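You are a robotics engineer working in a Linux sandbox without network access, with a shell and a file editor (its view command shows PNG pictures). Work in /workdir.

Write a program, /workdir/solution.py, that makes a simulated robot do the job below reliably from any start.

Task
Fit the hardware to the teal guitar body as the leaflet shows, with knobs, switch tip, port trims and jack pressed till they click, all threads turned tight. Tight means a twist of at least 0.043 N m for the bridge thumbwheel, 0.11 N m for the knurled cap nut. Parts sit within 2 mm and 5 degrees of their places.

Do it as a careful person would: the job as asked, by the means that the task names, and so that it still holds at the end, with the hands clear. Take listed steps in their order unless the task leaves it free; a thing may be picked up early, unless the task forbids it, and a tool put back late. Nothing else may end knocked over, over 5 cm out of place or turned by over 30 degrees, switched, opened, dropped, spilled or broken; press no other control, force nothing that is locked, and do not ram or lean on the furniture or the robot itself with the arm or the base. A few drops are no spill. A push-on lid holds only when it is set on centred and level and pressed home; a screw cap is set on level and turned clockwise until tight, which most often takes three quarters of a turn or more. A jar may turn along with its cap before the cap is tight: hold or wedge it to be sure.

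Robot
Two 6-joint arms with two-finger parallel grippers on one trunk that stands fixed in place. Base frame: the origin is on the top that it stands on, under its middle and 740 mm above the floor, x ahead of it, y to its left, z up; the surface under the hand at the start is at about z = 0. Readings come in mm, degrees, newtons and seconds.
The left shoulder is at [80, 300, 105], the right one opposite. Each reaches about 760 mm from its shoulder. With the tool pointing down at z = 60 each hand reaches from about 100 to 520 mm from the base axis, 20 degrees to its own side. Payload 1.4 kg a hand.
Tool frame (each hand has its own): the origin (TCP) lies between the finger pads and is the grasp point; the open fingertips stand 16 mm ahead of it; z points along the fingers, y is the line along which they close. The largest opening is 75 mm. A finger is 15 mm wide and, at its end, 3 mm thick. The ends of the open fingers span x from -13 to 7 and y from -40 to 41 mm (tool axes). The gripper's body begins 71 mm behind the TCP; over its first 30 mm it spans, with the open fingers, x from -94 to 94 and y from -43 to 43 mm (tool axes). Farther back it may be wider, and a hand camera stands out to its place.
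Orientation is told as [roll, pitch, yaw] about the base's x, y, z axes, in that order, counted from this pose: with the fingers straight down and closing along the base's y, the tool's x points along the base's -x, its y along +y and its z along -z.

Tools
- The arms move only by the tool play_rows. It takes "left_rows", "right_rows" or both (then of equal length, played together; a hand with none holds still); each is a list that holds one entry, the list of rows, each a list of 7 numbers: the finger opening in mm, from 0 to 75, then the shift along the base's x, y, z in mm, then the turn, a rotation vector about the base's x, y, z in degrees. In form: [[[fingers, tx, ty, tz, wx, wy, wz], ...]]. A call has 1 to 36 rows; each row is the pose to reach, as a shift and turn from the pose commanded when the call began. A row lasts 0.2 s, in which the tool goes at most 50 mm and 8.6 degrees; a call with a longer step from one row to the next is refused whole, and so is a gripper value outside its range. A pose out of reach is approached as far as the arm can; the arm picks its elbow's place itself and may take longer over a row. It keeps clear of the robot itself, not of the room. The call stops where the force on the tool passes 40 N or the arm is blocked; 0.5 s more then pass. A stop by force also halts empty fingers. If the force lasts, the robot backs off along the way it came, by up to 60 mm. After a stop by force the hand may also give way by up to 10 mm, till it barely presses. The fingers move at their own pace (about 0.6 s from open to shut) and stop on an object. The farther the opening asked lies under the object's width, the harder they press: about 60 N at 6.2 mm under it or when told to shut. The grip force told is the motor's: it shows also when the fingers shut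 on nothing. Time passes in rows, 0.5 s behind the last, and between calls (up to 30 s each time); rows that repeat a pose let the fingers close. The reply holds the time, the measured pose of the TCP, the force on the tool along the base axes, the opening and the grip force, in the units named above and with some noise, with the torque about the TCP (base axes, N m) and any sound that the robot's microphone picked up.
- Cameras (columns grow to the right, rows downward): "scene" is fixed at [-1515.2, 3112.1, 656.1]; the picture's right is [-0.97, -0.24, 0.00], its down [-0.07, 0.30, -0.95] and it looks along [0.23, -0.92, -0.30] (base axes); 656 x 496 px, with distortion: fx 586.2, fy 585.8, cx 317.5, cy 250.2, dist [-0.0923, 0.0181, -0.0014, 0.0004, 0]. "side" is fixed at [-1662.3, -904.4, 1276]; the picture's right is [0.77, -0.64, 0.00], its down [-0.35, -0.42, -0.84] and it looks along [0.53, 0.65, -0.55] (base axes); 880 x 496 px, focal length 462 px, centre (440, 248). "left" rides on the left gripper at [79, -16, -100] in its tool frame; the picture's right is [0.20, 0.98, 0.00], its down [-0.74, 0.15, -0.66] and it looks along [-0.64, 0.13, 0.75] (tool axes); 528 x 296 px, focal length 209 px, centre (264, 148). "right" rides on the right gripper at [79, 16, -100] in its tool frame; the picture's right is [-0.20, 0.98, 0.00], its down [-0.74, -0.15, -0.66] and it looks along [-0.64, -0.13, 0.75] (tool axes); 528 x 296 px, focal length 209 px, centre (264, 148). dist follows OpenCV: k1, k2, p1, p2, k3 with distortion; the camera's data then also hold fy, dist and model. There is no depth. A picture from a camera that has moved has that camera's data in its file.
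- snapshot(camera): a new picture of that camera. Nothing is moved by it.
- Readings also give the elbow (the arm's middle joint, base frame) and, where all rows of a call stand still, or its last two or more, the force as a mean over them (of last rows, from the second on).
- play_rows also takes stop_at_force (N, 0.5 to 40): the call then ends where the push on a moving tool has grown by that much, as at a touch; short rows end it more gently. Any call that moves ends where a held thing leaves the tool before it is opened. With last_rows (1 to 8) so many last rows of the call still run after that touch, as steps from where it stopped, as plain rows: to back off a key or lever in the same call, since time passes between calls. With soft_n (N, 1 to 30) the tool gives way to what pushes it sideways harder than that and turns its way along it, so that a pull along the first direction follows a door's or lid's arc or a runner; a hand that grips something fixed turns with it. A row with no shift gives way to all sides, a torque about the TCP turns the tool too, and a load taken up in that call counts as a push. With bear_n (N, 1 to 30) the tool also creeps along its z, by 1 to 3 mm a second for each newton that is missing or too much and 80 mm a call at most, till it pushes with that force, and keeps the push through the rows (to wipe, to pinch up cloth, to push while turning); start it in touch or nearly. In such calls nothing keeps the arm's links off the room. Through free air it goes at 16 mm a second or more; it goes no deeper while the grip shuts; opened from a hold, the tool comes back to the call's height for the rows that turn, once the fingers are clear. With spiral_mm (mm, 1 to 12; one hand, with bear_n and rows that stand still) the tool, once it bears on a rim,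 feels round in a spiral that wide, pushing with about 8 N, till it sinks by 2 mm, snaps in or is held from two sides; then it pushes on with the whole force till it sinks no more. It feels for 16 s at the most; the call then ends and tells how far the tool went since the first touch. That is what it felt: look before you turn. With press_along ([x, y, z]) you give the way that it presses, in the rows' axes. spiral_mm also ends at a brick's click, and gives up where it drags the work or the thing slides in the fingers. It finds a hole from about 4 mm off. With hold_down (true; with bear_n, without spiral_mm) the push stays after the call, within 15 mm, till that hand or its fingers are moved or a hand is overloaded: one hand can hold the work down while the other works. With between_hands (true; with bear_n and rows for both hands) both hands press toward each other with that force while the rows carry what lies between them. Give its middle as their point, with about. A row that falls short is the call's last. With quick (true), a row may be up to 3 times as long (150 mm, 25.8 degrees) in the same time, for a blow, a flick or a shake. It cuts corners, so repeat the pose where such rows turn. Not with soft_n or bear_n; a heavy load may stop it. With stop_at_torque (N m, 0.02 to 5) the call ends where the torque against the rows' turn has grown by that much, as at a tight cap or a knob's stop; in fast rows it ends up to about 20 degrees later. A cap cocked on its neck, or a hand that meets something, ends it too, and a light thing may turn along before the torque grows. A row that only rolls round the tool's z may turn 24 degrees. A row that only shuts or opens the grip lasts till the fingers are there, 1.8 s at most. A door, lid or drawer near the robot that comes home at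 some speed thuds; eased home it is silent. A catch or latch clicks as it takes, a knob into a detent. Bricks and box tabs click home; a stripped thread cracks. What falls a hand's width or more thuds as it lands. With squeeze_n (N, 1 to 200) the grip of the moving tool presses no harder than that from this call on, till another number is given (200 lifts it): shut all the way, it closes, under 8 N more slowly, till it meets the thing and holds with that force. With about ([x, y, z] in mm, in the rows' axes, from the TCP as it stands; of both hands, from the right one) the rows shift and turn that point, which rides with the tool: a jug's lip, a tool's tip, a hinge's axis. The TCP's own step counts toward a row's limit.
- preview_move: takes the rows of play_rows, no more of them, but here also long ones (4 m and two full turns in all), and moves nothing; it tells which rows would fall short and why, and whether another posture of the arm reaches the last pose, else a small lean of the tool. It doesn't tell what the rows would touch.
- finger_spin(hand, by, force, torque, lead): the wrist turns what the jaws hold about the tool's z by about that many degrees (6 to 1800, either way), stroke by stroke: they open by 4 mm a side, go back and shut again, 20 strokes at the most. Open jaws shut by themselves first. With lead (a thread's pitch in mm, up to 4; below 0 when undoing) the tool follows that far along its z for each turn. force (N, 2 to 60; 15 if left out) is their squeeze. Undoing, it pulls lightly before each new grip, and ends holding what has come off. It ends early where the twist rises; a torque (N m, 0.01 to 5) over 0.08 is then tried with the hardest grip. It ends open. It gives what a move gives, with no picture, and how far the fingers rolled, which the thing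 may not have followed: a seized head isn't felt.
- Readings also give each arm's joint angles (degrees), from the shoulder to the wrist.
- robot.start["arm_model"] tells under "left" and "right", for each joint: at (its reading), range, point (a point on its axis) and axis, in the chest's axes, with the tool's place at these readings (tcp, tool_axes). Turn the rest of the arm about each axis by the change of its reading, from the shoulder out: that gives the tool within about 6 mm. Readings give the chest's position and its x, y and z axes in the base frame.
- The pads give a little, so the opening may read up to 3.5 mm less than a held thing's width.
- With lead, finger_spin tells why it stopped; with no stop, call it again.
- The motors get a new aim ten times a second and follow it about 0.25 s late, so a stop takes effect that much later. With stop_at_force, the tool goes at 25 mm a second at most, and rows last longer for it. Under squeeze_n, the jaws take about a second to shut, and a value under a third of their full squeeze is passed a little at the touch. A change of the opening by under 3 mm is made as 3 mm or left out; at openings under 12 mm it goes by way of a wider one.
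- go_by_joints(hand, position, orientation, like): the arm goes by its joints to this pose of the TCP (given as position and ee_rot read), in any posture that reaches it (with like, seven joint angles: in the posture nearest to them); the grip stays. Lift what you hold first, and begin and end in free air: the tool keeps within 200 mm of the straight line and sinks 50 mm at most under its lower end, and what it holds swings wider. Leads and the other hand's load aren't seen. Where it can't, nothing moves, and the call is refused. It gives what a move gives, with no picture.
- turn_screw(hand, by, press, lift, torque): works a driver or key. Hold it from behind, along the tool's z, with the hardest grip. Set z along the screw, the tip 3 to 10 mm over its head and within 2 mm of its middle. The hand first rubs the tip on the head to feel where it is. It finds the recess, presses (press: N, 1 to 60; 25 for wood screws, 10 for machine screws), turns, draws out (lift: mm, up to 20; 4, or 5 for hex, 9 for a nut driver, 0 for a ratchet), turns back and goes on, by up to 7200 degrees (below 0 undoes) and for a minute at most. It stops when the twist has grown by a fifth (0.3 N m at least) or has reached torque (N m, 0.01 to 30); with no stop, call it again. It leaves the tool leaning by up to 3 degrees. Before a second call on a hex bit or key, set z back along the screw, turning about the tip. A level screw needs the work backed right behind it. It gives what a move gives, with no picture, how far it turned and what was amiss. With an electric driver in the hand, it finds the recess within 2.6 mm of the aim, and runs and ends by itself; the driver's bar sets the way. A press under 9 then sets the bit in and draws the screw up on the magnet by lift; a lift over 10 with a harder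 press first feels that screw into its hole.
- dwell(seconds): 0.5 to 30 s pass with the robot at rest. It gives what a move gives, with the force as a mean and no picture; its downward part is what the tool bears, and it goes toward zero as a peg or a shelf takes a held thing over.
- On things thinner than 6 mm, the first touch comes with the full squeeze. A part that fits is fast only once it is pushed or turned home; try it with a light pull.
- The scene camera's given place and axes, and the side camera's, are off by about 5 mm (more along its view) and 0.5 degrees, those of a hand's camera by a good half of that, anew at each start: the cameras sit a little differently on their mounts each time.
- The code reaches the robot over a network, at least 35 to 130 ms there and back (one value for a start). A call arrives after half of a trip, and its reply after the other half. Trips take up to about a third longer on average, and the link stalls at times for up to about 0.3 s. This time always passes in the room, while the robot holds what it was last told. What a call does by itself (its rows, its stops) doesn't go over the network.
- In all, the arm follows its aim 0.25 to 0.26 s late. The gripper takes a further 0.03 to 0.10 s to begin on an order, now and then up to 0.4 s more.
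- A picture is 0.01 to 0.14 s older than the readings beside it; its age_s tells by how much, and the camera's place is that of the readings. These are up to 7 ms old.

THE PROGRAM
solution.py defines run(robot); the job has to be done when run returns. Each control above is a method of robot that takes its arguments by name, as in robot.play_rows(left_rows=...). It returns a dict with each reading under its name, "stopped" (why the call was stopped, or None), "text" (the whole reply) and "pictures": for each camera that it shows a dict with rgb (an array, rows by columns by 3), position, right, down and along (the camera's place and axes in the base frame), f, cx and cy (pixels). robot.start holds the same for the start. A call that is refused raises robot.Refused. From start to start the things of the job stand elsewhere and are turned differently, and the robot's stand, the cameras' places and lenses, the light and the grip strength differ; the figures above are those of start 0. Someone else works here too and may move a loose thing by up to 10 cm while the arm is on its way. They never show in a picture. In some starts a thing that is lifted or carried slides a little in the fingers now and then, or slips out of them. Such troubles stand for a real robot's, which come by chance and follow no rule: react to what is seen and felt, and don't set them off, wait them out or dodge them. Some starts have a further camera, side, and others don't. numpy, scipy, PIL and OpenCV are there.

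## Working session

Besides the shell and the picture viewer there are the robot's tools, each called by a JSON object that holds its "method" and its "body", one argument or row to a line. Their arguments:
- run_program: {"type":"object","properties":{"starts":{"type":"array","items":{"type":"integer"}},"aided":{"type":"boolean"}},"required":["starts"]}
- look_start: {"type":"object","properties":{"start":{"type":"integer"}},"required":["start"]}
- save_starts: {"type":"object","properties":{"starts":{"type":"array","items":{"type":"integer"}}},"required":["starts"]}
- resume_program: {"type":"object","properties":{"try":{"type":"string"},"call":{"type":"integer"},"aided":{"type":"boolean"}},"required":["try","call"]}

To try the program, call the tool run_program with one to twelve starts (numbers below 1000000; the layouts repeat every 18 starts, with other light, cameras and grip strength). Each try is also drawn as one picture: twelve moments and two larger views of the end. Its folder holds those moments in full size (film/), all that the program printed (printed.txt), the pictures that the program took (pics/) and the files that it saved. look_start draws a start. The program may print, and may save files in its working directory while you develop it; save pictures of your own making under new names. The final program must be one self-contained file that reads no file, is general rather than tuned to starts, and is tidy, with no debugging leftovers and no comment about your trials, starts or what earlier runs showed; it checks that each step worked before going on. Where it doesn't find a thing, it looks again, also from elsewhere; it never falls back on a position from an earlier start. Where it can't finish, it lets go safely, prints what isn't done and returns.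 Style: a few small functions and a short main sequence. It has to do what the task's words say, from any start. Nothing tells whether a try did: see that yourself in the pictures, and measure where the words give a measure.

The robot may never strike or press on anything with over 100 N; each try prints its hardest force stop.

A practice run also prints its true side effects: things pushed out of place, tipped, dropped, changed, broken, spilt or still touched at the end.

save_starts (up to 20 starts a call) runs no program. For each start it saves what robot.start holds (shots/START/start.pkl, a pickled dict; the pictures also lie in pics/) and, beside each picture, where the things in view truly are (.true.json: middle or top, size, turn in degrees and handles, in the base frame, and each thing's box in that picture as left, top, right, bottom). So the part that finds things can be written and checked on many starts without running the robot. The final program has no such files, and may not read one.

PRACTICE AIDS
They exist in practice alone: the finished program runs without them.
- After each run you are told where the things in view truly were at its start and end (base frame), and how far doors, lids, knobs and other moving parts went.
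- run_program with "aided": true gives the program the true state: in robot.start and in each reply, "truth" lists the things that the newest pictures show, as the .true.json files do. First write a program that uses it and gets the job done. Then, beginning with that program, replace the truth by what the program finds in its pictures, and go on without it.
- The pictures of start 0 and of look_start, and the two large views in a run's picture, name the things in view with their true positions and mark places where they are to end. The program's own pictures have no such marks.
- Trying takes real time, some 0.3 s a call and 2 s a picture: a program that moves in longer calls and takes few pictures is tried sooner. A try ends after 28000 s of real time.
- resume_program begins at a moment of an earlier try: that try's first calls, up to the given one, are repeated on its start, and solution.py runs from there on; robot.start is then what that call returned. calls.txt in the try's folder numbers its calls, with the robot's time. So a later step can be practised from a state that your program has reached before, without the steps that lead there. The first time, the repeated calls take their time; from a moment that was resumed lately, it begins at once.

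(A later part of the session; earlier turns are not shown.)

{"method": "run_program", "body": {
  "starts": [126,127,128,129,130,131,132,133,134,135,136,137],
  "aided": true
}}

```text
start 126: the program ran to its end; ended at 427 s after 221 calls; force stops 0; side effects: none; picture: runs/035_start126/film.png
truly, at the start (base frame, mm): open black pickup middle [153.0, -444.0, 12.0], turned 109.0 degrees; covered silver pickup middle [405.0, -410.0, 12.0], turned 73.0 degrees; pickup ring middle [280.0, -615.0, 4.0], turned 174.0 degrees; pickup ring middle [548.0, -402.0, 4.0], turned -38.0 degrees; gold bridge middle [235.0, 129.0, 6.0], turned -91.0 degrees; silver tailpiece middle [409.0, 131.0, 6.0], turned -75.0 degrees; control panel middle [301.0, 213.0, 18.0], turned 19.0 degrees; black knob middle [50.0, 173.0, 9.0], turned -135.0 degrees; black knob middle [402.0, 300.0, 9.0], turned -96.0 degrees; black knob middle [228.0, 298.0, 9.0], turned -124.0 degrees; black knob middle [556.0, 186.0, 9.0], turned -144.0 degrees; knurled cap nut middle [326.0, -493.0, 27.0], turned -88.0 degrees; knurled cap nut middle [366.0, -492.0, 27.0], turned -88.0 degrees; amber switch tip middle [406.0, -491.0, 29.0], turned -88.0 degrees; jack socket middle [270.0, -361.0, 10.0], turned -105.0 degrees; small port trim middle [296.0, 407.0, 8.0], turned -129.0 degrees
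truly, at the end (base frame, mm): open black pickup middle [153.0, -444.0, 12.0], turned 109.0 degrees; covered silver pickup middle [241.0, -697.0, 12.0], turned -109.0 degrees; pickup ring middle [280.0, -615.0, 4.0], turned 174.0 degrees; pickup ring middle [548.0, -402.0, 4.0], turned -38.0 degrees; gold bridge middle [235.0, 129.0, 6.0], turned -91.0 degrees; silver tailpiece middle [352.0, 12.0, 47.0], turned -91.0 degrees; control panel middle [301.0, 213.0, 18.0], turned 19.0 degrees; black knob middle [50.0, 173.0, 9.0], turned -135.0 degrees; black knob middle [402.0, 300.0, 9.0], turned -96.0 degrees; black knob middle [228.0, 298.0, 9.0], turned -124.0 degrees; black knob middle [556.0, 186.0, 9.0], turned -144.0 degrees; bridge thumbwheel middle [246.0, -496.0, 23.0], turned -88.0 degrees; knurled cap nut middle [326.0, -493.0, 27.0], turned -88.0 degrees; bridge thumbwheel middle [286.0, -495.0, 23.0], turned -88.0 degrees; knurled cap nut middle [366.0, -492.0, 27.0], turned -88.0 degrees; amber switch tip middle [406.0, -491.0, 29.0], turned -88.0 degrees
FAILED the silver pickup could not be fitted

start 127: the program ran to its end; ended at 753 s after 364 calls; force stops 0; side effects: none; picture: runs/035_start127/film.png
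truly, at the start (base frame, mm): open black pickup middle [245.0, -358.0, 12.0], turned 2.0 degrees; covered silver pickup middle [395.0, -387.0, 12.0], turned 159.0 degrees; pickup ring middle [96.0, -457.0, 4.0], turned 33.0 degrees; pickup ring middle [448.0, -609.0, 4.0], turned -15.0 degrees; silver tailpiece middle [427.0, 125.0, 6.0], turned -77.0 degrees; control panel middle [511.0, 212.0, 18.0], turned 9.0 degrees; black knob middle [439.0, 414.0, 9.0], turned -47.0 degrees; black knob middle [552.0, 320.0, 9.0], turned 91.0 degrees; bridge thumbwheel middle [265.0, -505.0, 23.0], turned -90.0 degrees; knurled cap nut middle [345.0, -505.0, 27.0], turned -90.0 degrees; bridge thumbwheel middle [305.0, -505.0, 23.0], turned -90.0 degrees; knurled cap nut middle [385.0, -505.0, 27.0], turned -90.0 degrees; amber switch tip middle [425.0, -505.0, 29.0], turned -90.0 degrees; small port trim middle [485.0, 300.0, 8.0], turned 49.0 degrees; small port trim middle [341.0, 230.0, 8.0], turned 87.0 degrees; peg board middle [365.0, -505.0, 13.0], turned -90.0 degrees
truly, at the end (base frame, mm): open black pickup middle [245.0, -358.0, 12.0], turned 2.0 degrees; covered silver pickup middle [192.0, -654.0, 35.0], turned 120.0 degrees; pickup ring middle [96.0, -457.0, 4.0], turned 33.0 degrees; pickup ring middle [448.0, -609.0, 4.0], turned -15.0 degrees; silver tailpiece middle [254.0, 427.0, 51.0], turned 60.0 degrees; control panel middle [511.0, 212.0, 18.0], turned 9.0 degrees; black knob middle [439.0, 414.0, 9.0], turned -47.0 degrees; black knob middle [552.0, 320.0, 9.0], turned 91.0 degrees; small port trim middle [485.0, 300.0, 8.0], turned 49.0 degrees; peg board middle [365.0, -505.0, 13.0], turned -90.0 degrees
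FAILED no silver pickup was found
FAILED the tailpiece could not be fitted

start 128: the program ran to its end; ended at 471 s after 256 calls; force stops 0; side effects: none; picture: runs/035_start128/film.png
truly, at the start (base frame, mm): open black pickup middle [283.0, -317.0, 12.0], turned 170.0 degrees; covered silver pickup middle [503.0, -266.0, 12.0], turned 168.0 degrees; pickup ring middle [152.0, -230.0, 4.0], turned 96.0 degrees; pickup ring middle [330.0, -474.0, 4.0], turned -129.0 degrees; gold bridge middle [124.0, 168.0, 6.0], turned -122.0 degrees; silver tailpiece middle [383.0, 272.0, 6.0], turned 90.0 degrees; control panel middle [565.0, 328.0, 18.0], turned -21.0 degrees; black knob middle [445.0, 533.0, 9.0], turned 73.0 degrees; black knob middle [459.0, 231.0, 9.0], turned -156.0 degrees; black knob middle [387.0, 498.0, 9.0], turned 96.0 degrees; bridge thumbwheel middle [359.0, -374.0, 23.0], turned -86.0 degrees; knurled cap nut middle [439.0, -368.0, 27.0], turned -86.0 degrees; bridge thumbwheel middle [399.0, -371.0, 23.0], turned -86.0 degrees; knurled cap nut middle [479.0, -365.0, 27.0], turned -86.0 degrees; amber switch tip middle [519.0, -362.0, 29.0], turned -86.0 degrees; jack socket middle [246.0, -416.0, 10.0], turned 71.0 degrees
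truly, at the end (base frame, mm): open black pickup middle [352.0, 12.0, 40.0], turned 89.0 degrees; covered silver pickup middle [352.0, -72.0, 40.0], turned 90.0 degrees; pickup ring middle [152.0, -230.0, 4.0], turned 96.0 degrees; pickup ring middle [330.0, -474.0, 4.0], turned -129.0 degrees; gold bridge middle [124.0, 168.0, 6.0], turned -122.0 degrees; control panel middle [565.0, 328.0, 18.0], turned -21.0 degrees; black knob middle [445.0, 533.0, 9.0], turned 73.0 degrees; black knob middle [459.0, 231.0, 9.0], turned -156.0 degrees; black knob middle [387.0, 498.0, 9.0], turned 96.0 degrees; knurled cap nut middle [439.0, -368.0, 27.0], turned -86.0 degrees; knurled cap nut middle [479.0, -365.0, 27.0], turned -86.0 degrees; amber switch tip middle [519.0, -362.0, 29.0], turned -86.0 degrees; jack socket middle [246.0, -416.0, 10.0], turned 71.0 degrees; large port trim middle [432.0, 438.0, 8.0], turned 2.0 degrees; small port trim middle [216.0, 387.0, 8.0], turned -50.0 degrees; teal guitar body middle [358.0, 1.0, 29.0], turned -90.0 degrees

start 129: the program ran to its end; ended at 559 s after 284 calls; force stops 0; side effects: none; picture: runs/035_start129/film.png
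truly, at the start (base frame, mm): open black pickup middle [160.0, -724.0, 12.0], turned 75.0 degrees; covered silver pickup middle [392.0, -541.0, 12.0], turned -177.0 degrees; pickup ring middle [196.0, -561.0, 4.0], turned -118.0 degrees; pickup ring middle [559.0, -597.0, 4.0], turned -76.0 degrees; gold bridge middle [291.0, -92.0, 6.0], turned 90.0 degrees; silver tailpiece middle [133.0, 73.0, 6.0], turned 129.0 degrees; control panel middle [363.0, -23.0, 18.0], turned 5.0 degrees; black knob middle [285.0, 168.0, 9.0], turned 126.0 degrees; black knob middle [415.0, 193.0, 9.0], turned 16.0 degrees; black knob middle [112.0, -19.0, 9.0], turned -145.0 degrees; black knob middle [483.0, 6.0, 9.0], turned 170.0 degrees; bridge thumbwheel middle [265.0, -705.0, 23.0], turned -90.0 degrees; knurled cap nut middle [345.0, -705.0, 27.0], turned -90.0 degrees; bridge thumbwheel middle [305.0, -705.0, 23.0], turned -90.0 degrees; knurled cap nut middle [385.0, -705.0, 27.0], turned -90.0 degrees; amber switch tip middle [425.0, -705.0, 29.0], turned -90.0 degrees
truly, at the end (base frame, mm): open black pickup middle [352.0, -288.0, 40.0], turned -90.0 degrees; covered silver pickup middle [74.0, -510.0, 35.0], turned -60.0 degrees; pickup ring middle [196.0, -561.0, 4.0], turned -118.0 degrees; pickup ring middle [559.0, -597.0, 4.0], turned -76.0 degrees; gold bridge middle [291.0, -92.0, 6.0], turned 90.0 degrees; silver tailpiece middle [133.0, 73.0, 6.0], turned 129.0 degrees; control panel middle [363.0, -23.0, 18.0], turned 5.0 degrees; black knob middle [285.0, 168.0, 9.0], turned 126.0 degrees; black knob middle [415.0, 193.0, 9.0], turned 16.0 degrees; black knob middle [112.0, -19.0, 9.0], turned -145.0 degrees; black knob middle [483.0, 6.0, 9.0],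 turned 170.0 degrees; bridge thumbwheel middle [265.0, -705.0, 23.0], turned -90.0 degrees; knurled cap nut middle [345.0, -705.0, 27.0], turned -90.0 degrees; bridge thumbwheel middle [305.0, -705.0, 23.0], turned -90.0 degrees; jack socket middle [222.0, -655.0, 10.0], turned -70.0 degrees; small port trim middle [410.0, 52.0, 8.0], turned -152.0 degrees
FAILED no silver pickup was found

start 130: the program ran to its end; ended at 672 s after 331 calls; force stops 0; side effects: none; picture: runs/035_start130/film.png
truly, at the start (base frame, mm): open black pickup middle [126.0, 13.0, 12.0], turned 39.0 degrees; covered silver pickup middle [419.0, -82.0, 12.0], turned -20.0 degrees; pickup ring middle [334.0, -302.0, 4.0], turned 64.0 degrees; pickup ring middle [564.0, -87.0, 4.0], turned -49.0 degrees; gold bridge middle [291.0, 486.0, 6.0], turned -60.0 degrees; silver tailpiece middle [322.0, 593.0, 6.0], turned -85.0 degrees; control panel middle [383.0, 758.0, 18.0], turned 28.0 degrees; black knob middle [463.0, 601.0, 9.0], turned -67.0 degrees; black knob middle [123.0, 553.0, 9.0], turned 37.0 degrees; black knob middle [427.0, 497.0, 9.0], turned 108.0 degrees; black knob middle [508.0, 450.0, 9.0], turned -48.0 degrees; knurled cap nut middle [362.0, -181.0, 27.0], turned -84.0 degrees; amber switch tip middle [401.0, -177.0, 29.0], turned -84.0 degrees; jack socket middle [423.0, -269.0, 10.0], turned -16.0 degrees; small port trim middle [182.0, 461.0, 8.0], turned -27.0 degrees; large port trim middle [555.0, 616.0, 8.0], turned -101.0 degrees
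truly, at the end (base frame, mm): open black pickup middle [352.0, 213.0, 40.0], turned 90.0 degrees; covered silver pickup middle [333.0, -97.0, 35.0], turned 76.0 degrees; pickup ring middle [334.0, -302.0, 4.0], turned 64.0 degrees; pickup ring middle [564.0, -87.0, 4.0], turned -49.0 degrees; silver tailpiece middle [322.0, 593.0, 6.0], turned -85.0 degrees; control panel middle [383.0, 758.0, 18.0], turned 28.0 degrees; black knob middle [463.0, 601.0, 9.0], turned -67.0 degrees; black knob middle [427.0, 497.0, 9.0], turned 108.0 degrees; black knob middle [508.0, 450.0, 9.0], turned -48.0 degrees; large port trim middle [555.0, 616.0, 8.0], turned -101.0 degrees; small port trim middle [435.0, 430.0, 8.0], turned -46.0 degrees; teal guitar body middle [358.0, 201.0, 29.0], turned -90.0 degrees; hardware leaflet middle [643.0, 203.0, 133.0], turned -89.0 degrees; peg board middle [342.0, -183.0, 13.0], turned -84.0 degrees
FAILED no silver pickup was found

start 131: the program ran to its end; ended at 669 s after 309 calls; force stops 0; side effects: none; picture: runs/035_start131/film.png
truly, at the start (base frame, mm): open black pickup middle [646.0, -126.0, 12.0], turned 42.0 degrees; covered silver pickup middle [129.0, -44.0, 12.0], turned 44.0 degrees; pickup ring middle [311.0, -80.0, 4.0], turned -32.0 degrees; pickup ring middle [435.0, -126.0, 4.0], turned -126.0 degrees; gold bridge middle [553.0, 472.0, 6.0], turned -92.0 degrees; silver tailpiece middle [547.0, 641.0, 6.0], turned 76.0 degrees; control panel middle [405.0, 458.0, 18.0], turned -5.0 degrees; black knob middle [482.0, 528.0, 9.0], turned -166.0 degrees; amber switch tip middle [367.0, -236.0, 29.0], turned -91.0 degrees; jack socket middle [448.0, -316.0, 10.0], turned -32.0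 degrees; large port trim middle [161.0, 551.0, 8.0], turned 29.0 degrees; small port trim middle [341.0, 700.0, 8.0], turned 105.0 degrees; teal guitar body middle [358.0, 201.0, 29.0], turned -90.0 degrees; peg board middle [307.0, -234.0, 13.0], turned -91.0 degrees; lid middle [615.0, -350.0, 88.0], turned -90.0 degrees; biscuit tin middle [615.0, -350.0, 43.0], turned -90.0 degrees
truly, at the end (base frame, mm): open black pickup middle [351.0, 212.0, 40.0], turned -90.0 degrees; covered silver pickup middle [311.0, -340.0, 35.0], turned 143.0 degrees; pickup ring middle [311.0, -80.0, 4.0], turned -32.0 degrees; gold bridge middle [553.0, 472.0, 6.0], turned -92.0 degrees; silver tailpiece middle [547.0, 641.0, 6.0], turned 76.0 degrees; control panel middle [405.0, 458.0, 18.0], turned -5.0 degrees; black knob middle [482.0, 528.0, 9.0], turned -166.0 degrees; large port trim middle [161.0, 551.0, 8.0], turned 29.0 degrees; small port trim middle [341.0, 700.0, 8.0], turned 105.0 degrees; teal guitar body middle [358.0, 201.0, 29.0], turned -90.0 degrees; hardware leaflet middle [639.0, 200.0, 133.0], turned -91.0 degrees
FAILED the silver pickup could not be fitted

start 132: the program ran to its end; ended at 543 s after 256 calls; force stops 0; side effects: none; picture: runs/035_start132/film.png
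truly, at the start (base frame, mm): open black pickup middle [442.0, 55.0, 12.0], turned -175.0 degrees; covered silver pickup middle [103.0, -54.0, 12.0], turned -79.0 degrees; pickup ring middle [60.0, 140.0, 4.0], turned -89.0 degrees; pickup ring middle [234.0, -210.0, 4.0], turned 50.0 degrees; gold bridge middle [374.0, 675.0, 6.0], turned 3.0 degrees; silver tailpiece middle [445.0, 562.0, 6.0], turned -52.0 degrees; control panel middle [558.0, 806.0, 18.0], turned -11.0 degrees; black knob middle [303.0, 531.0, 9.0], turned -42.0 degrees; amber switch tip middle [451.0, -42.0, 29.0], turned -93.0 degrees; jack socket middle [561.0, -6.0, 10.0], turned 159.0 degrees; large port trim middle [244.0, 749.0, 8.0], turned 170.0 degrees; small port trim middle [484.0, 640.0, 8.0], turned 129.0 degrees; teal guitar body middle [358.0, 301.0, 29.0], turned -90.0 degrees; lid middle [615.0, -250.0, 88.0], turned -90.0 degrees; hardware leaflet middle [644.0, 300.0, 133.0], turned -90.0 degrees; biscuit tin middle [615.0, -250.0, 43.0], turned -90.0 degrees
truly, at the end (base frame, mm): open black pickup middle [442.0, 55.0, 12.0], turned -175.0 degrees; covered silver pickup middle [177.0, 16.0, 35.0], turned -179.0 degrees; pickup ring middle [60.0, 140.0, 4.0], turned -89.0 degrees; pickup ring middle [234.0, -210.0, 4.0], turned 50.0 degrees; gold bridge middle [374.0, 675.0, 6.0], turned 3.0 degrees; silver tailpiece middle [352.0, 412.0, 47.0], turned -90.0 degrees; control panel middle [558.0, 806.0, 18.0], turned -11.0 degrees; black knob middle [303.0, 531.0, 9.0], turned -42.0 degrees; black knob middle [339.0, 595.0, 9.0], turned 16.0 degrees; black knob middle [433.0, 780.0, 9.0], turned 6.0 degrees; large port trim middle [244.0, 749.0, 8.0], turned 170.0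 degrees; small port trim middle [484.0, 640.0, 8.0], turned 129.0 degrees; teal guitar body middle [358.0, 301.0, 29.0], turned -90.0 degrees; hardware leaflet middle [644.0, 300.0, 133.0], turned -90.0 degrees
FAILED the silver pickup could not be fitted

start 133: the program ran to its end; ended at 334 s after 200 calls; force stops 0; side effects: none; picture: runs/035_start133/film.png
truly, at the start (base frame, mm): open black pickup middle [446.0, 18.0, 12.0], turned 89.0 degrees; covered silver pickup middle [601.0, -97.0, 12.0], turned -70.0 degrees; pickup ring middle [300.0, -225.0, 4.0], turned 8.0 degrees; pickup ring middle [127.0, 57.0, 4.0], turned 80.0 degrees; gold bridge middle [177.0, 517.0, 6.0], turned 77.0 degrees; silver tailpiece middle [532.0, 643.0, 6.0], turned 29.0 degrees; control panel middle [383.0, 575.0, 18.0], turned 40.0 degrees; black knob middle [368.0, 715.0, 9.0], turned -11.0 degrees; black knob middle [100.0, 551.0, 9.0], turned 12.0 degrees; black knob middle [406.0, 707.0, 9.0], turned -85.0 degrees; black knob middle [527.0, 548.0, 9.0], turned -169.0 degrees; bridge thumbwheel middle [272.0, -102.0, 23.0], turned -85.0 degrees; knurled cap nut middle [352.0, -95.0, 27.0], turned -85.0 degrees; bridge thumbwheel middle [312.0, -98.0, 23.0], turned -85.0 degrees; knurled cap nut middle [392.0, -91.0, 27.0], turned -85.0 degrees; amber switch tip middle [432.0, -88.0, 29.0], turned -85.0 degrees
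truly, at the end (base frame, mm): open black pickup middle [446.0, 18.0, 12.0], turned 89.0 degrees; covered silver pickup middle [352.0, 228.0, 40.0], turned 90.0 degrees; pickup ring middle [300.0, -225.0, 4.0], turned 8.0 degrees; pickup ring middle [127.0, 57.0, 4.0], turned 80.0 degrees; gold bridge middle [177.0, 517.0, 6.0], turned 77.0 degrees; silver tailpiece middle [352.0, 412.0, 47.0], turned -90.0 degrees; control panel middle [383.0, 575.0, 18.0], turned 40.0 degrees; black knob middle [368.0, 715.0, 9.0], turned -11.0 degrees; black knob middle [100.0, 551.0, 9.0], turned 12.0 degrees; black knob middle [406.0, 707.0, 9.0], turned -85.0 degrees; bridge thumbwheel middle [272.0, -102.0, 23.0], turned -85.0 degrees; knurled cap nut middle [352.0, -95.0, 27.0], turned -85.0 degrees; bridge thumbwheel middle [312.0, -98.0, 23.0], turned -85.0 degrees; knurled cap nut middle [392.0, -91.0, 27.0], turned -85.0 degrees; jack socket middle [254.0, 14.0, 10.0], turned 121.0 degrees; small port trim middle [256.0, 859.0, 8.0], turned 109.0 degrees

start 134: the program ran to its end; ended at 991 s after 448 calls; force stops 0; side effects: none; picture: runs/035_start134/film.png
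truly, at the start (base frame, mm): open black pickup middle [78.0, -455.0, 12.0], turned -148.0 degrees; covered silver pickup middle [257.0, -608.0, 12.0], turned -97.0 degrees; pickup ring middle [325.0, -809.0, 4.0], turned -132.0 degrees; pickup ring middle [450.0, -547.0, 4.0], turned 44.0 degrees; gold bridge middle [352.0, 235.0, 6.0], turned 102.0 degrees; silver tailpiece middle [525.0, 113.0, 6.0], turned 89.0 degrees; control panel middle [436.0, -79.0, 18.0], turned -1.0 degrees; black knob middle [513.0, 50.0, 9.0], turned -42.0 degrees; black knob middle [477.0, 166.0, 9.0], turned 2.0 degrees; jack socket middle [551.0, -669.0, 10.0], turned 150.0 degrees; large port trim middle [419.0, 66.0, 8.0], turned 164.0 degrees; teal guitar body middle [358.0, -299.0, 29.0], turned -90.0 degrees; hardware leaflet middle [642.0, -187.0, 133.0], turned -91.0 degrees; peg board middle [367.0, -693.0, 13.0], turned -86.0 degrees
truly, at the end (base frame, mm): open black pickup middle [352.0, -287.0, 40.0], turned -90.0 degrees; covered silver pickup middle [264.0, -491.0, 35.0], turned 139.0 degrees; pickup ring middle [325.0, -809.0, 4.0], turned -132.0 degrees; pickup ring middle [450.0, -547.0, 4.0], turned 44.0 degrees; gold bridge middle [352.0, 235.0, 6.0], turned 102.0 degrees; silver tailpiece middle [525.0, 113.0, 6.0], turned 89.0 degrees; control panel middle [436.0, -79.0, 18.0], turned -1.0 degrees; jack socket middle [551.0, -669.0, 10.0], turned 150.0 degrees; large port trim middle [419.0, 66.0, 8.0], turned 164.0 degrees; teal guitar body middle [358.0, -299.0, 29.0], turned -90.0 degrees; hardware leaflet middle [642.0, -187.0, 133.0], turned -91.0 degrees; peg board middle [367.0, -693.0, 13.0], turned -86.0 degrees
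FAILED no silver pickup was found

start 135: the program ran to its end; ended at 1004 s after 470 calls; force stops 0; side effects: none; picture: runs/035_start135/film.png
truly, at the start (base frame, mm): open black pickup middle [186.0, -159.0, 12.0], turned -8.0 degrees; covered silver pickup middle [291.0, -142.0, 12.0], turned -152.0 degrees; pickup ring middle [366.0, -254.0, 4.0], turned -89.0 degrees; pickup ring middle [528.0, -178.0, 4.0], turned 169.0 degrees; gold bridge middle [233.0, 401.0, 6.0], turned 2.0 degrees; silver tailpiece middle [323.0, 521.0, 6.0], turned 75.0 degrees; control panel middle [358.0, 415.0, 18.0], turned 155.0 degrees; black knob middle [229.0, 498.0, 9.0], turned 29.0 degrees; black knob middle [486.0, 431.0, 9.0], turned 122.0 degrees; black knob middle [283.0, 311.0, 9.0], turned -151.0 degrees; amber switch tip middle [336.0, -325.0, 29.0], turned -82.0 degrees; jack socket middle [452.0, -267.0, 10.0], turned -37.0 degrees; small port trim middle [501.0, 348.0, 8.0], turned -44.0 degrees; large port trim middle [586.0, 443.0, 8.0], turned -40.0 degrees; small port trim middle [608.0, 531.0, 8.0], turned 173.0 degrees; peg board middle [277.0, -333.0, 13.0], turned -82.0 degrees
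truly, at the end (base frame, mm): open black pickup middle [153.0, 739.0, 35.0], turned 89.0 degrees; covered silver pickup middle [145.0, 627.0, 35.0], turned -119.0 degrees; pickup ring middle [366.0, -254.0, 4.0], turned -89.0 degrees; gold bridge middle [233.0, 401.0, 6.0], turned 2.0 degrees; silver tailpiece middle [323.0, 521.0, 6.0], turned 75.0 degrees; control panel middle [358.0, 415.0, 18.0], turned 155.0 degrees; jack socket middle [452.0, -267.0, 10.0], turned -37.0 degrees; small port trim middle [501.0, 348.0, 8.0], turned -44.0 degrees; large port trim middle [586.0, 443.0, 8.0], turned -40.0 degrees; small port trim middle [608.0, 531.0, 8.0], turned 173.0 degrees; peg board middle [277.0, -333.0, 13.0], turned -82.0 degrees
FAILED no silver pickup was found
^^^^^^^^^^^^^^^^^^^^^^^
  File "solution.py", line 1537, in look_out
    self.travel(arm, joints[best])
    ~~~~~~~~~~~^^^^^^^^^^^^^^^^^^^
  File "solution.py", line 1514, in travel
    arm.travel(self.terrain(arm), joints)
    ~~~~~~~~~~^^^^^^^^^^^^^^^^^^^^^^^^^^^
  File "solution.py", line 1439, in travel
    self.check(self.follow(self.path_to(terrain, goal)))
               ~~~~~~~~~~~^^^^^^^^^^^^^^^^^^^^^^^^^^^^^
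  File "solution.py", line 1432, in follow
    reply = self.play([steps[0] / 2, *steps, steps[-1]], **options)
  File "solution.py", line 2571, in _capped
    if len(_LOG) > 470: raise KeyError('call cap')
                        ^^^^^^^^^^^^^^^^^^^^^^^^^^
KeyError: 'call cap'

start 136: the program ran to its end; ended at 619 s after 311 calls; force stops 1, the hardest at 51 N; side effects: none; picture: runs/035_start136/film.png
truly, at the start (base frame, mm): open black pickup middle [418.0, -553.0, 12.0], turned 82.0 degrees; covered silver pickup middle [321.0, -558.0, 12.0], turned -9.0 degrees; pickup ring middle [75.0, -517.0, 4.0], turned 15.0 degrees; pickup ring middle [581.0, -598.0, 4.0], turned -8.0 degrees; gold bridge middle [458.0, 1.0, 6.0], turned 173.0 degrees; control panel middle [180.0, -6.0, 18.0], turned 169.0 degrees; black knob middle [442.0, 213.0, 9.0], turned -22.0 degrees; black knob middle [449.0, -84.0, 9.0], turned 117.0 degrees; black knob middle [495.0, 72.0, 9.0], turned -10.0 degrees; small port trim middle [383.0, 75.0, 8.0], turned 150.0 degrees; large port trim middle [384.0, 140.0, 8.0], turned 180.0 degrees; small port trim middle [480.0, 129.0, 8.0], turned -114.0 degrees; teal guitar body middle [358.0, -299.0, 29.0], turned -90.0 degrees; hardware leaflet middle [638.0, -301.0, 133.0], turned -90.0 degrees
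truly, at the end (base frame, mm): open black pickup middle [352.0, -288.0, 40.0], turned 90.0 degrees; covered silver pickup middle [177.0, -614.0, 35.0], turned -91.0 degrees; pickup ring middle [75.0, -517.0, 4.0], turned 15.0 degrees; pickup ring middle [581.0, -598.0, 4.0], turned -8.0 degrees; gold bridge middle [458.0, 1.0, 6.0], turned 173.0 degrees; silver tailpiece middle [353.0, -32.0, 6.0], turned -142.0 degrees; control panel middle [180.0, -6.0, 18.0], turned 169.0 degrees; black knob middle [449.0, -84.0, 9.0], turned 117.0 degrees; black knob middle [495.0, 72.0, 9.0], turned -10.0 degrees; small port trim middle [383.0, 75.0, 8.0], turned 150.0 degrees; large port trim middle [384.0, 140.0, 8.0], turned 180.0 degrees; small port trim middle [480.0, 129.0, 8.0], turned -114.0 degrees; teal guitar body middle [358.0, -299.0, 29.0], turned -90.0 degrees; hardware leaflet middle [638.0, -301.0, 133.0], turned -90.0 degrees
FAILED no silver pickup was found

start 137: the program ran to its end; ended at 1024 s after 451 calls; force stops 0; side effects: hw pickup bridge is still touched; picture: runs/035_start137/film.png
truly, at the start (base frame, mm): open black pickup middle [142.0, -584.0, 12.0], turned 3.0 degrees; covered silver pickup middle [407.0, -580.0, 12.0], turned -81.0 degrees; pickup ring middle [415.0, -817.0, 4.0], turned -41.0 degrees; pickup ring middle [339.0, -648.0, 4.0], turned 90.0 degrees; gold bridge middle [239.0, 34.0, 6.0], turned 150.0 degrees; silver tailpiece middle [350.0, 47.0, 6.0], turned 91.0 degrees; control panel middle [375.0, 168.0, 18.0], turned -82.0 degrees; black knob middle [533.0, 143.0, 9.0], turned -151.0 degrees; black knob middle [516.0, -61.0, 9.0], turned -31.0 degrees; jack socket middle [334.0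, -539.0, 10.0], turned -32.0 degrees; large port trim middle [387.0, -68.0, 8.0], turned -14.0 degrees; small port trim middle [517.0, 67.0, 8.0], turned 56.0 degrees; teal guitar body middle [358.0, -299.0, 29.0], turned -90.0 degrees; hardware leaflet middle [647.0, -322.0, 133.0], turned -90.0 degrees; peg board middle [365.0, -705.0, 13.0], turned -90.0 degrees
truly, at the end (base frame, mm): open black pickup middle [357.0, 693.0, 85.0], turned -79.0 degrees; covered silver pickup middle [351.0, -372.0, 40.0], turned -90.0 degrees; pickup ring middle [415.0, -817.0, 4.0], turned -41.0 degrees; pickup ring middle [339.0, -648.0, 4.0], turned 90.0 degrees; gold bridge middle [239.0, 34.0, 6.0], turned 150.0 degrees; silver tailpiece middle [350.0, 47.0, 6.0], turned 91.0 degrees; control panel middle [375.0, 168.0, 18.0], turned -82.0 degrees; peg board middle [365.0, -705.0, 13.0], turned -90.0 degrees
FAILED no black pickup was found
```

```bash
cd /workdir; for s in 126 137; do echo == $s; grep -E " (DROP|HUNT|TRUTH|PLAN|PRINT|RELIEF|gripped|put down|DONE|SHOVE|TEXT|PROBE|SLIP)" runs/035_start$s/log.txt | cut -c1-190 | head -70; done
```

```text
== 126
86 PLAN silver pickup right 0.00 True 0.00 0.00 [406.0 -412.2 0.17] 51 0.00 0.00
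86 DROP silver pickup 104.0 [197.8 -684.0 53.6]
93 gripped 37.4 38 [0.40 -0.50 1.00]
100 put down [197.8 -684.0 53.6] 104.0 [0.90 1.20 -0.90]
119 HUNT silver pickup 8 0.40 [75.4 -377.1 24.7] 172.9 180.0 True
119 TRUTH after silver pickup (((197.0 -680.0 35.0) 90 -89.0))
119 PLAN silver pickup left 1000770.6 False 54.5 35.0 [75.4 -377.1 24.7] 75 172.9 91.0
125 SHOVE silver pickup 1000000.0 ()
125 PRINT Mishap: the silver pickup is out of reach.
125 PLAN silver pickup left 1000770.6 False 54.5 35.0 [79.1 -375.6 24.7] 75 172.9 91.0
131 SHOVE silver pickup 1000000.0 ()
131 PRINT Mishap: the silver pickup is out of reach.
131 PLAN silver pickup left 1000770.6 False 54.5 35.0 [78.7 -375.6 24.7] 75 172.9 91.0
137 SHOVE silver pickup 1000000.0 ()
137 PRINT Mishap: the silver pickup is out of reach.
137 PLAN silver pickup left 1000770.6 False 54.5 35.0 [79.2 -376.2 24.7] 75 172.9 91.0
145 SHOVE silver pickup 1000000.0 ()
145 PRINT Mishap: the silver pickup is out of reach.
145 PLAN silver pickup left 1000770.6 False 54.5 35.0 [79.9 -376.4 24.7] 75 172.9 91.0
151 SHOVE silver pickup 1000000.0 ()
151 PRINT Mishap: the silver pickup is out of reach.
151 PRINT FAILED the silver pickup could not be fitted
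151 DONE silver pickup
151 PLAN tailpiece left 26.5 True 7.00 7.00 [413.1 128.6 0.03] 31 0.00 0.00
151 DROP tailpiece 83.6 [151.6 -652.1 46.6]
158 gripped 16.9 18 [-2.00 -3.30 0.20]
165 put down [151.6 -652.1 46.6] 83.6 [-1.70 0.50 0.20]
172 HUNT tailpiece 2 0.85 [131.0 -631.0 0.00] 0.00 0.00 False
172 TRUTH after tailpiece (((132.0 -632.0 6.00) 0 -173.0))
172 PLAN tailpiece right 21.6 True 7.00 7.00 [131.0 -631.0 0.00] 31 0.00 0.00
176 RELIEF tailpiece 1.42
178 gripped 17.2 18 [0.90 -0.60 0.50]
194 PROBE tailpiece -1.10 [0.64 -0.10 -0.76] [1.11 -4.31 15.6 0.16 -0.23 -0.04] [3.90 2.50 4.00]
221 DONE tailpiece
== 137
80 PLAN silver pickup right 9.17 True 7.00 7.00 [410.0 -578.2 0.16] 51 0.00 0.00
80 DROP silver pickup 100.0 [106.9 122.5 49.6]
88 gripped 37.4 38 [1.20 -0.50 1.20]
95 put down [106.9 122.5 49.6] 100.0 [0.00 1.00 -0.60]
105 HUNT silver pickup 2 0.87 [82.3 140.2 22.0] 180.0 180.0 True
105 TRUTH after silver pickup (((79.0 140.0 12.0) 0 -118.0))
105 PLAN silver pickup left 1000770.6 False 54.0 35.0 [82.3 140.2 22.0] 75 180.0 91.0
111 SHOVE silver pickup 91.9 ([59.4 -13.9 0.00])
124 HUNT silver pickup 1 0.61 [135.1 138.4 0.00] 0.00 0.00 False
124 TRUTH after silver pickup (((133.0 138.0 12.0) 0 -100.0))
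124 PLAN silver pickup right 4.24 True 0.00 0.00 [135.1 138.4 0.00] 51 0.00 0.00
133 RELIEF silver pickup 0.87
135 gripped 37.8 38 [-0.90 -0.50 0.40]
151 PROBE silver pickup 1.31 [0.50 -0.12 -0.86] [-2.64 -3.85 11.3 0.09 0.16 -0.35] [2.00 0.80 7.00]
166 DONE silver pickup
166 PLAN black pickup right 0.14 True 0.00 0.00 [147.2 -583.3 -0.07] 51 0.00 0.00
166 DROP black pickup 86.9 [103.6 111.9 46.1]
174 gripped 37.4 38 [0.80 -0.10 0.10]
181 put down [103.6 111.9 46.1] 86.9 [-2.50 -1.40 -1.10]
203 HUNT black pickup 8 0.44 [129.2 143.7 19.0] 90.0 90.0 True
203 TRUTH after black pickup (((116.0 126.0 35.0) 90 85.0))
203 PLAN black pickup right 354.2 False 21.0 35.0 [129.2 143.7 19.0] 75 90.0 34.0
208 PRINT Mishap: the black pickup is gone.
226 HUNT black pickup 8 0.48 [105.1 145.2 23.1] 180.0 180.0 True
226 TRUTH after black pickup (((116.0 126.0 35.0) 90 85.0))
226 PLAN black pickup left 1000769.8 False 54.0 35.0 [105.1 145.2 23.1] 75 180.0 91.0
238 PLAN black pickup right 1201.3 False 21.0 50.0 [108.6 143.0 23.1] 75 180.0 109.0
242 PRINT Mishap: the black pickup is gone.
262 HUNT black pickup 8 0.28 [79.2 235.3 23.1] 180.0 180.0 True
262 TRUTH after black pickup (((113.0 128.0 35.0) 90 82.0))
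295 HUNT black pickup 8 0.43 [93.3 132.6 23.1] 180.0 180.0 True
295 TRUTH after black pickup (((113.0 128.0 35.0) 90 82.0))
295 PLAN black pickup left 1186.6 False 10.0 45.0 [93.3 132.6 23.1] 75 180.0 125.0
297 PRINT Mishap: the black pickup is gone.
307 HUNT black pickup 8 0.16 [-92.3 -157.9 23.1] 180.0 180.0 True
307 TRUTH after black pickup (((200.0 120.0 111.0) 78 96.0))
342 HUNT black pickup 8 0.15 [194.5 -61.6 23.1] 180.0 180.0 True
342 TRUTH after black pickup (((244.0 41.0 137.0) 59 95.0))
451 PRINT FAILED no black pickup was found
451 DONE black pickup
```

```bash
cd /workdir; for s in 127 128 129 130 131 132 133 134 135 136; do echo == $s; grep -E " (DROP|HUNT|TRUTH|PRINT|DONE|SHOVE)" runs/035_start$s/log.txt | cut -c1-130 | uniq -f1 | head -16; done
```

```text
== 127
85 DROP silver pickup 84.0 [178.8 -662.5 45.7]
119 HUNT silver pickup 8 0.25 [221.1 -665.3 19.8] 74.1 90.0 True
119 TRUTH after silver pickup (((192.0 -654.0 35.0) 90 120.0))
149 HUNT silver pickup 8 0.41 [182.8 -669.6 26.4] 66.0 90.0 True
149 TRUTH after silver pickup (((192.0 -654.0 35.0) 90 120.0))
152 PRINT Mishap: the silver pickup is gone.
170 HUNT silver pickup 8 0.23 [184.9 -714.2 19.1] 90.0 90.0 True
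170 TRUTH after silver pickup (((192.0 -654.0 35.0) 90 120.0))
182 HUNT silver pickup 8 0.18 [-96.0 -595.8 19.1] 90.0 90.0 True
182 TRUTH after silver pickup (((192.0 -654.0 35.0) 90 120.0))
267 PRINT FAILED no silver pickup was found
267 DONE silver pickup
267 DROP tailpiece 89.0 [255.7 422.9 50.1]
301 HUNT tailpiece 8 0.29 [37.9 350.1 10.8] 135.5 90.0 True
301 TRUTH after tailpiece (((254.0 427.0 51.0) 90 60.0))
325 HUNT tailpiece 8 0.39 [516.6 236.8 11.6] 65.8 90.0 True
== 128
79 DROP silver pickup 104.0 [233.8 -540.0 53.6]
81 PRINT Mishap: the silver pickup is gone.
124 DONE silver pickup
124 DROP black pickup 88.6 [303.4 -586.7 48.1]
145 HUNT black pickup 2 0.76 [243.3 -521.6 23.1] 180.0 180.0 True
145 TRUTH after black pickup (((234.0 -524.0 12.0) 180 68.0))
176 HUNT black pickup 8 0.44 [273.5 -325.3 19.0] 90.0 90.0 True
176 TRUTH after black pickup (((272.0 -316.0 19.0) 90 60.0))
184 PRINT Mishap: the right arm was stopped: stopped in row 5 (right hand): the held thing left the tool; the commanded pose is no
200 HUNT black pickup 7 0.61 [275.2 -322.9 19.0] 90.0 90.0 True
200 TRUTH after black pickup (((274.0 -314.0 19.0) 90 60.0))
219 HUNT black pickup 2 0.72 [249.0 -554.0 -0.00] 0.00 0.00 False
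219 TRUTH after black pickup (((239.0 -555.0 12.0) 0 119.0))
256 DONE black pickup
== 129
80 DROP silver pickup 84.0 [70.8 -518.5 45.7]
112 HUNT silver pickup 8 0.24 [101.4 -517.7 58.1] 89.8 90.0 True
112 TRUTH after silver pickup (((74.0 -510.0 35.0) 90 -60.0))
138 HUNT silver pickup 8 0.26 [59.5 -510.4 19.1] 90.0 90.0 True
138 TRUTH after silver pickup (((74.0 -510.0 35.0) 90 -60.0))
223 PRINT FAILED no silver pickup was found
223 DONE silver pickup
223 DROP black pickup 100.0 [85.1 -626.5 49.6]
246 HUNT black pickup 2 0.84 [120.5 -646.6 -0.00] 0.00 0.00 False
246 TRUTH after black pickup (((114.0 -646.0 12.0) 0 -131.0))
284 DONE black pickup
== 130
70 DROP silver pickup 104.0 [337.8 -86.9 53.6]
103 HUNT silver pickup 8 0.29 [336.7 -85.0 44.4] 76.1 90.0 True
103 TRUTH after silver pickup (((333.0 -97.0 35.0) 90 76.0))
133 HUNT silver pickup 8 0.27 [552.8 -5.88 32.6] 88.6 90.0 True
133 TRUTH after silver pickup (((333.0 -97.0 35.0) 90 76.0))
231 PRINT FAILED no silver pickup was found
231 DONE silver pickup
231 DROP black pickup 100.0 [337.1 -86.5 49.6]
241 PRINT Mishap: the right arm was stopped: stopped in row 5 (right hand): the held thing left the tool; the commanded pose is no
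261 HUNT black pickup 8 0.17 [215.0 919.2 19.0] 90.0 90.0 True
261 TRUTH after black pickup (((134.0 14.0 12.0) 0 23.0))
271 HUNT black pickup 8 0.18 [-99.3 421.5 19.0] 90.0 90.0 True
271 TRUTH after black pickup (((134.0 14.0 12.0) 0 23.0))
331 DONE black pickup
== 131
74 DROP silver pickup 100.0 [301.1 -345.5 49.6]
106 HUNT silver pickup 8 0.40 [312.1 -337.8 54.9] 88.6 90.0 True
106 TRUTH after silver pickup (((311.0 -340.0 35.0) 90 143.0))
109 PRINT Mishap: the silver pickup is gone.
127 HUNT silver pickup 8 0.39 [309.8 -334.6 58.0] 90.5 90.0 True
127 TRUTH after silver pickup (((311.0 -340.0 35.0) 90 143.0))
129 PRINT Mishap: the silver pickup is gone.
147 HUNT silver pickup 8 0.36 [314.0 -340.2 28.7] 71.5 90.0 True
147 TRUTH after silver pickup (((311.0 -340.0 35.0) 90 143.0))
149 PRINT Mishap: the silver pickup is gone.
167 HUNT silver pickup 8 0.38 [311.9 -344.1 32.6] 66.2 90.0 True
167 TRUTH after silver pickup (((311.0 -340.0 35.0) 90 143.0))
169 PRINT Mishap: the silver pickup is gone.
187 HUNT silver pickup 8 0.23 [286.7 -342.5 29.1] 70.4 90.0 True
187 TRUTH after silver pickup (((311.0 -340.0 35.0) 90 143.0))
215 HUNT silver pickup 8 0.33 [61.8 -375.0 22.9] 173.8 180.0 True
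== 132
69 DROP silver pickup 96.0 [168.0 6.68 39.6]
104 HUNT silver pickup 8 0.25 [160.3 3.16 30.6] 65.4 90.0 True
104 TRUTH after silver pickup (((177.0 16.0 35.0) 90 -179.0))
130 HUNT silver pickup 8 0.31 [56.9 -223.4 19.1] 90.0 90.0 True
130 TRUTH after silver pickup (((177.0 16.0 35.0) 90 -179.0))
142 SHOVE silver pickup 1000000.0 ()
142 PRINT Mishap: the silver pickup is out of reach.
151 SHOVE silver pickup 1000000.0 ()
151 PRINT Mishap: the silver pickup is out of reach.
158 SHOVE silver pickup 1000000.0 ()
158 PRINT Mishap: the silver pickup is out of reach.
165 SHOVE silver pickup 1000000.0 ()
165 PRINT Mishap: the silver pickup is out of reach.
174 SHOVE silver pickup 1000000.0 ()
174 PRINT Mishap: the silver pickup is out of reach.
174 PRINT FAILED the silver pickup could not be fitted
== 133
129 DONE silver pickup
154 PRINT Mishap: the tailpiece is gone.
200 DONE tailpiece
== 134
84 DROP silver pickup 100.0 [265.1 -489.5 49.6]
118 HUNT silver pickup 8 0.44 [270.6 -492.2 34.6] 74.2 90.0 True
118 TRUTH after silver pickup (((254.0 -481.0 35.0) 90 139.0))
120 PRINT Mishap: the silver pickup is gone.
138 HUNT silver pickup 8 0.41 [259.8 -492.8 53.3] 88.8 90.0 True
138 TRUTH after silver pickup (((254.0 -481.0 35.0) 90 139.0))
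147 PRINT Mishap: the fingers did not close well on the silver pickup.
167 HUNT silver pickup 8 0.23 [312.7 -504.1 19.1] 90.0 90.0 True
167 TRUTH after silver pickup (((264.0 -491.0 35.0) 90 139.0))
193 HUNT silver pickup 8 0.29 [270.9 -474.9 60.4] 89.1 90.0 True
193 TRUTH after silver pickup (((264.0 -491.0 35.0) 90 139.0))
286 PRINT FAILED no silver pickup was found
286 DONE silver pickup
286 DROP black pickup 88.6 [339.4 -550.7 48.1]
318 HUNT black pickup 8 0.38 [350.1 -538.0 32.6] 171.3 180.0 True
318 TRUTH after black pickup (((329.0 -531.0 35.0) 90 -116.0))
== 135
80 DROP silver pickup 100.0 [142.9 626.5 49.6]
117 HUNT silver pickup 8 0.21 [201.8 635.3 28.5] 113.9 90.0 True
117 TRUTH after silver pickup (((145.0 626.0 35.0) 90 -120.0))
145 HUNT silver pickup 8 0.31 [135.5 654.3 24.0] 74.9 90.0 True
145 TRUTH after silver pickup (((145.0 626.0 35.0) 90 -120.0))
147 PRINT Mishap: the silver pickup is gone.
165 HUNT silver pickup 8 0.30 [159.6 629.9 63.0] 87.3 90.0 True
165 TRUTH after silver pickup (((145.0 626.0 35.0) 90 -120.0))
172 PRINT Mishap: the left hand is held up.
176 PRINT Mishap: the silver pickup is gone.
194 HUNT silver pickup 8 0.23 [171.2 626.8 19.1] 90.0 90.0 True
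194 TRUTH after silver pickup (((145.0 627.0 35.0) 90 -119.0))
218 HUNT silver pickup 8 0.39 [127.7 651.1 37.7] 111.8 90.0 True
218 TRUTH after silver pickup (((145.0 627.0 35.0) 90 -119.0))
221 PRINT Mishap: the silver pickup is gone.
239 HUNT silver pickup 8 0.21 [165.9 645.1 19.1] 90.0 90.0 True
== 136
78 DROP silver pickup 84.0 [197.1 -612.0 45.7]
110 HUNT silver pickup 8 0.35 [195.3 -674.8 22.0] 180.0 180.0 True
110 TRUTH after silver pickup (((176.0 -614.0 35.0) 90 -90.0))
116 SHOVE silver pickup 1000000.0 ()
116 PRINT Mishap: the silver pickup is out of reach.
124 SHOVE silver pickup 33.1 ([-34.7 9.61 0.00])
126 PRINT Mishap: the silver pickup is gone.
141 HUNT silver pickup 8 0.15 [70.3 411.9 19.1] 90.0 90.0 True
141 TRUTH after silver pickup (((176.0 -614.0 35.0) 90 -90.0))
159 HUNT silver pickup 8 0.11 [135.3 459.9 19.1] 90.0 90.0 True
159 TRUTH after silver pickup (((176.0 -614.0 35.0) 90 -90.0))
235 PRINT FAILED no silver pickup was found
235 DONE silver pickup
235 DROP black pickup 100.0 [265.1 -525.5 49.6]
249 PRINT Mishap: the right arm was stopped: stopped in row 4 (right hand): the force on the tool passed its limit at 51 N (the re
268 PRINT Mishap: the right arm was stopped: stopped in row 5 (right hand): the held thing left the tool; the commanded pose is no
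```

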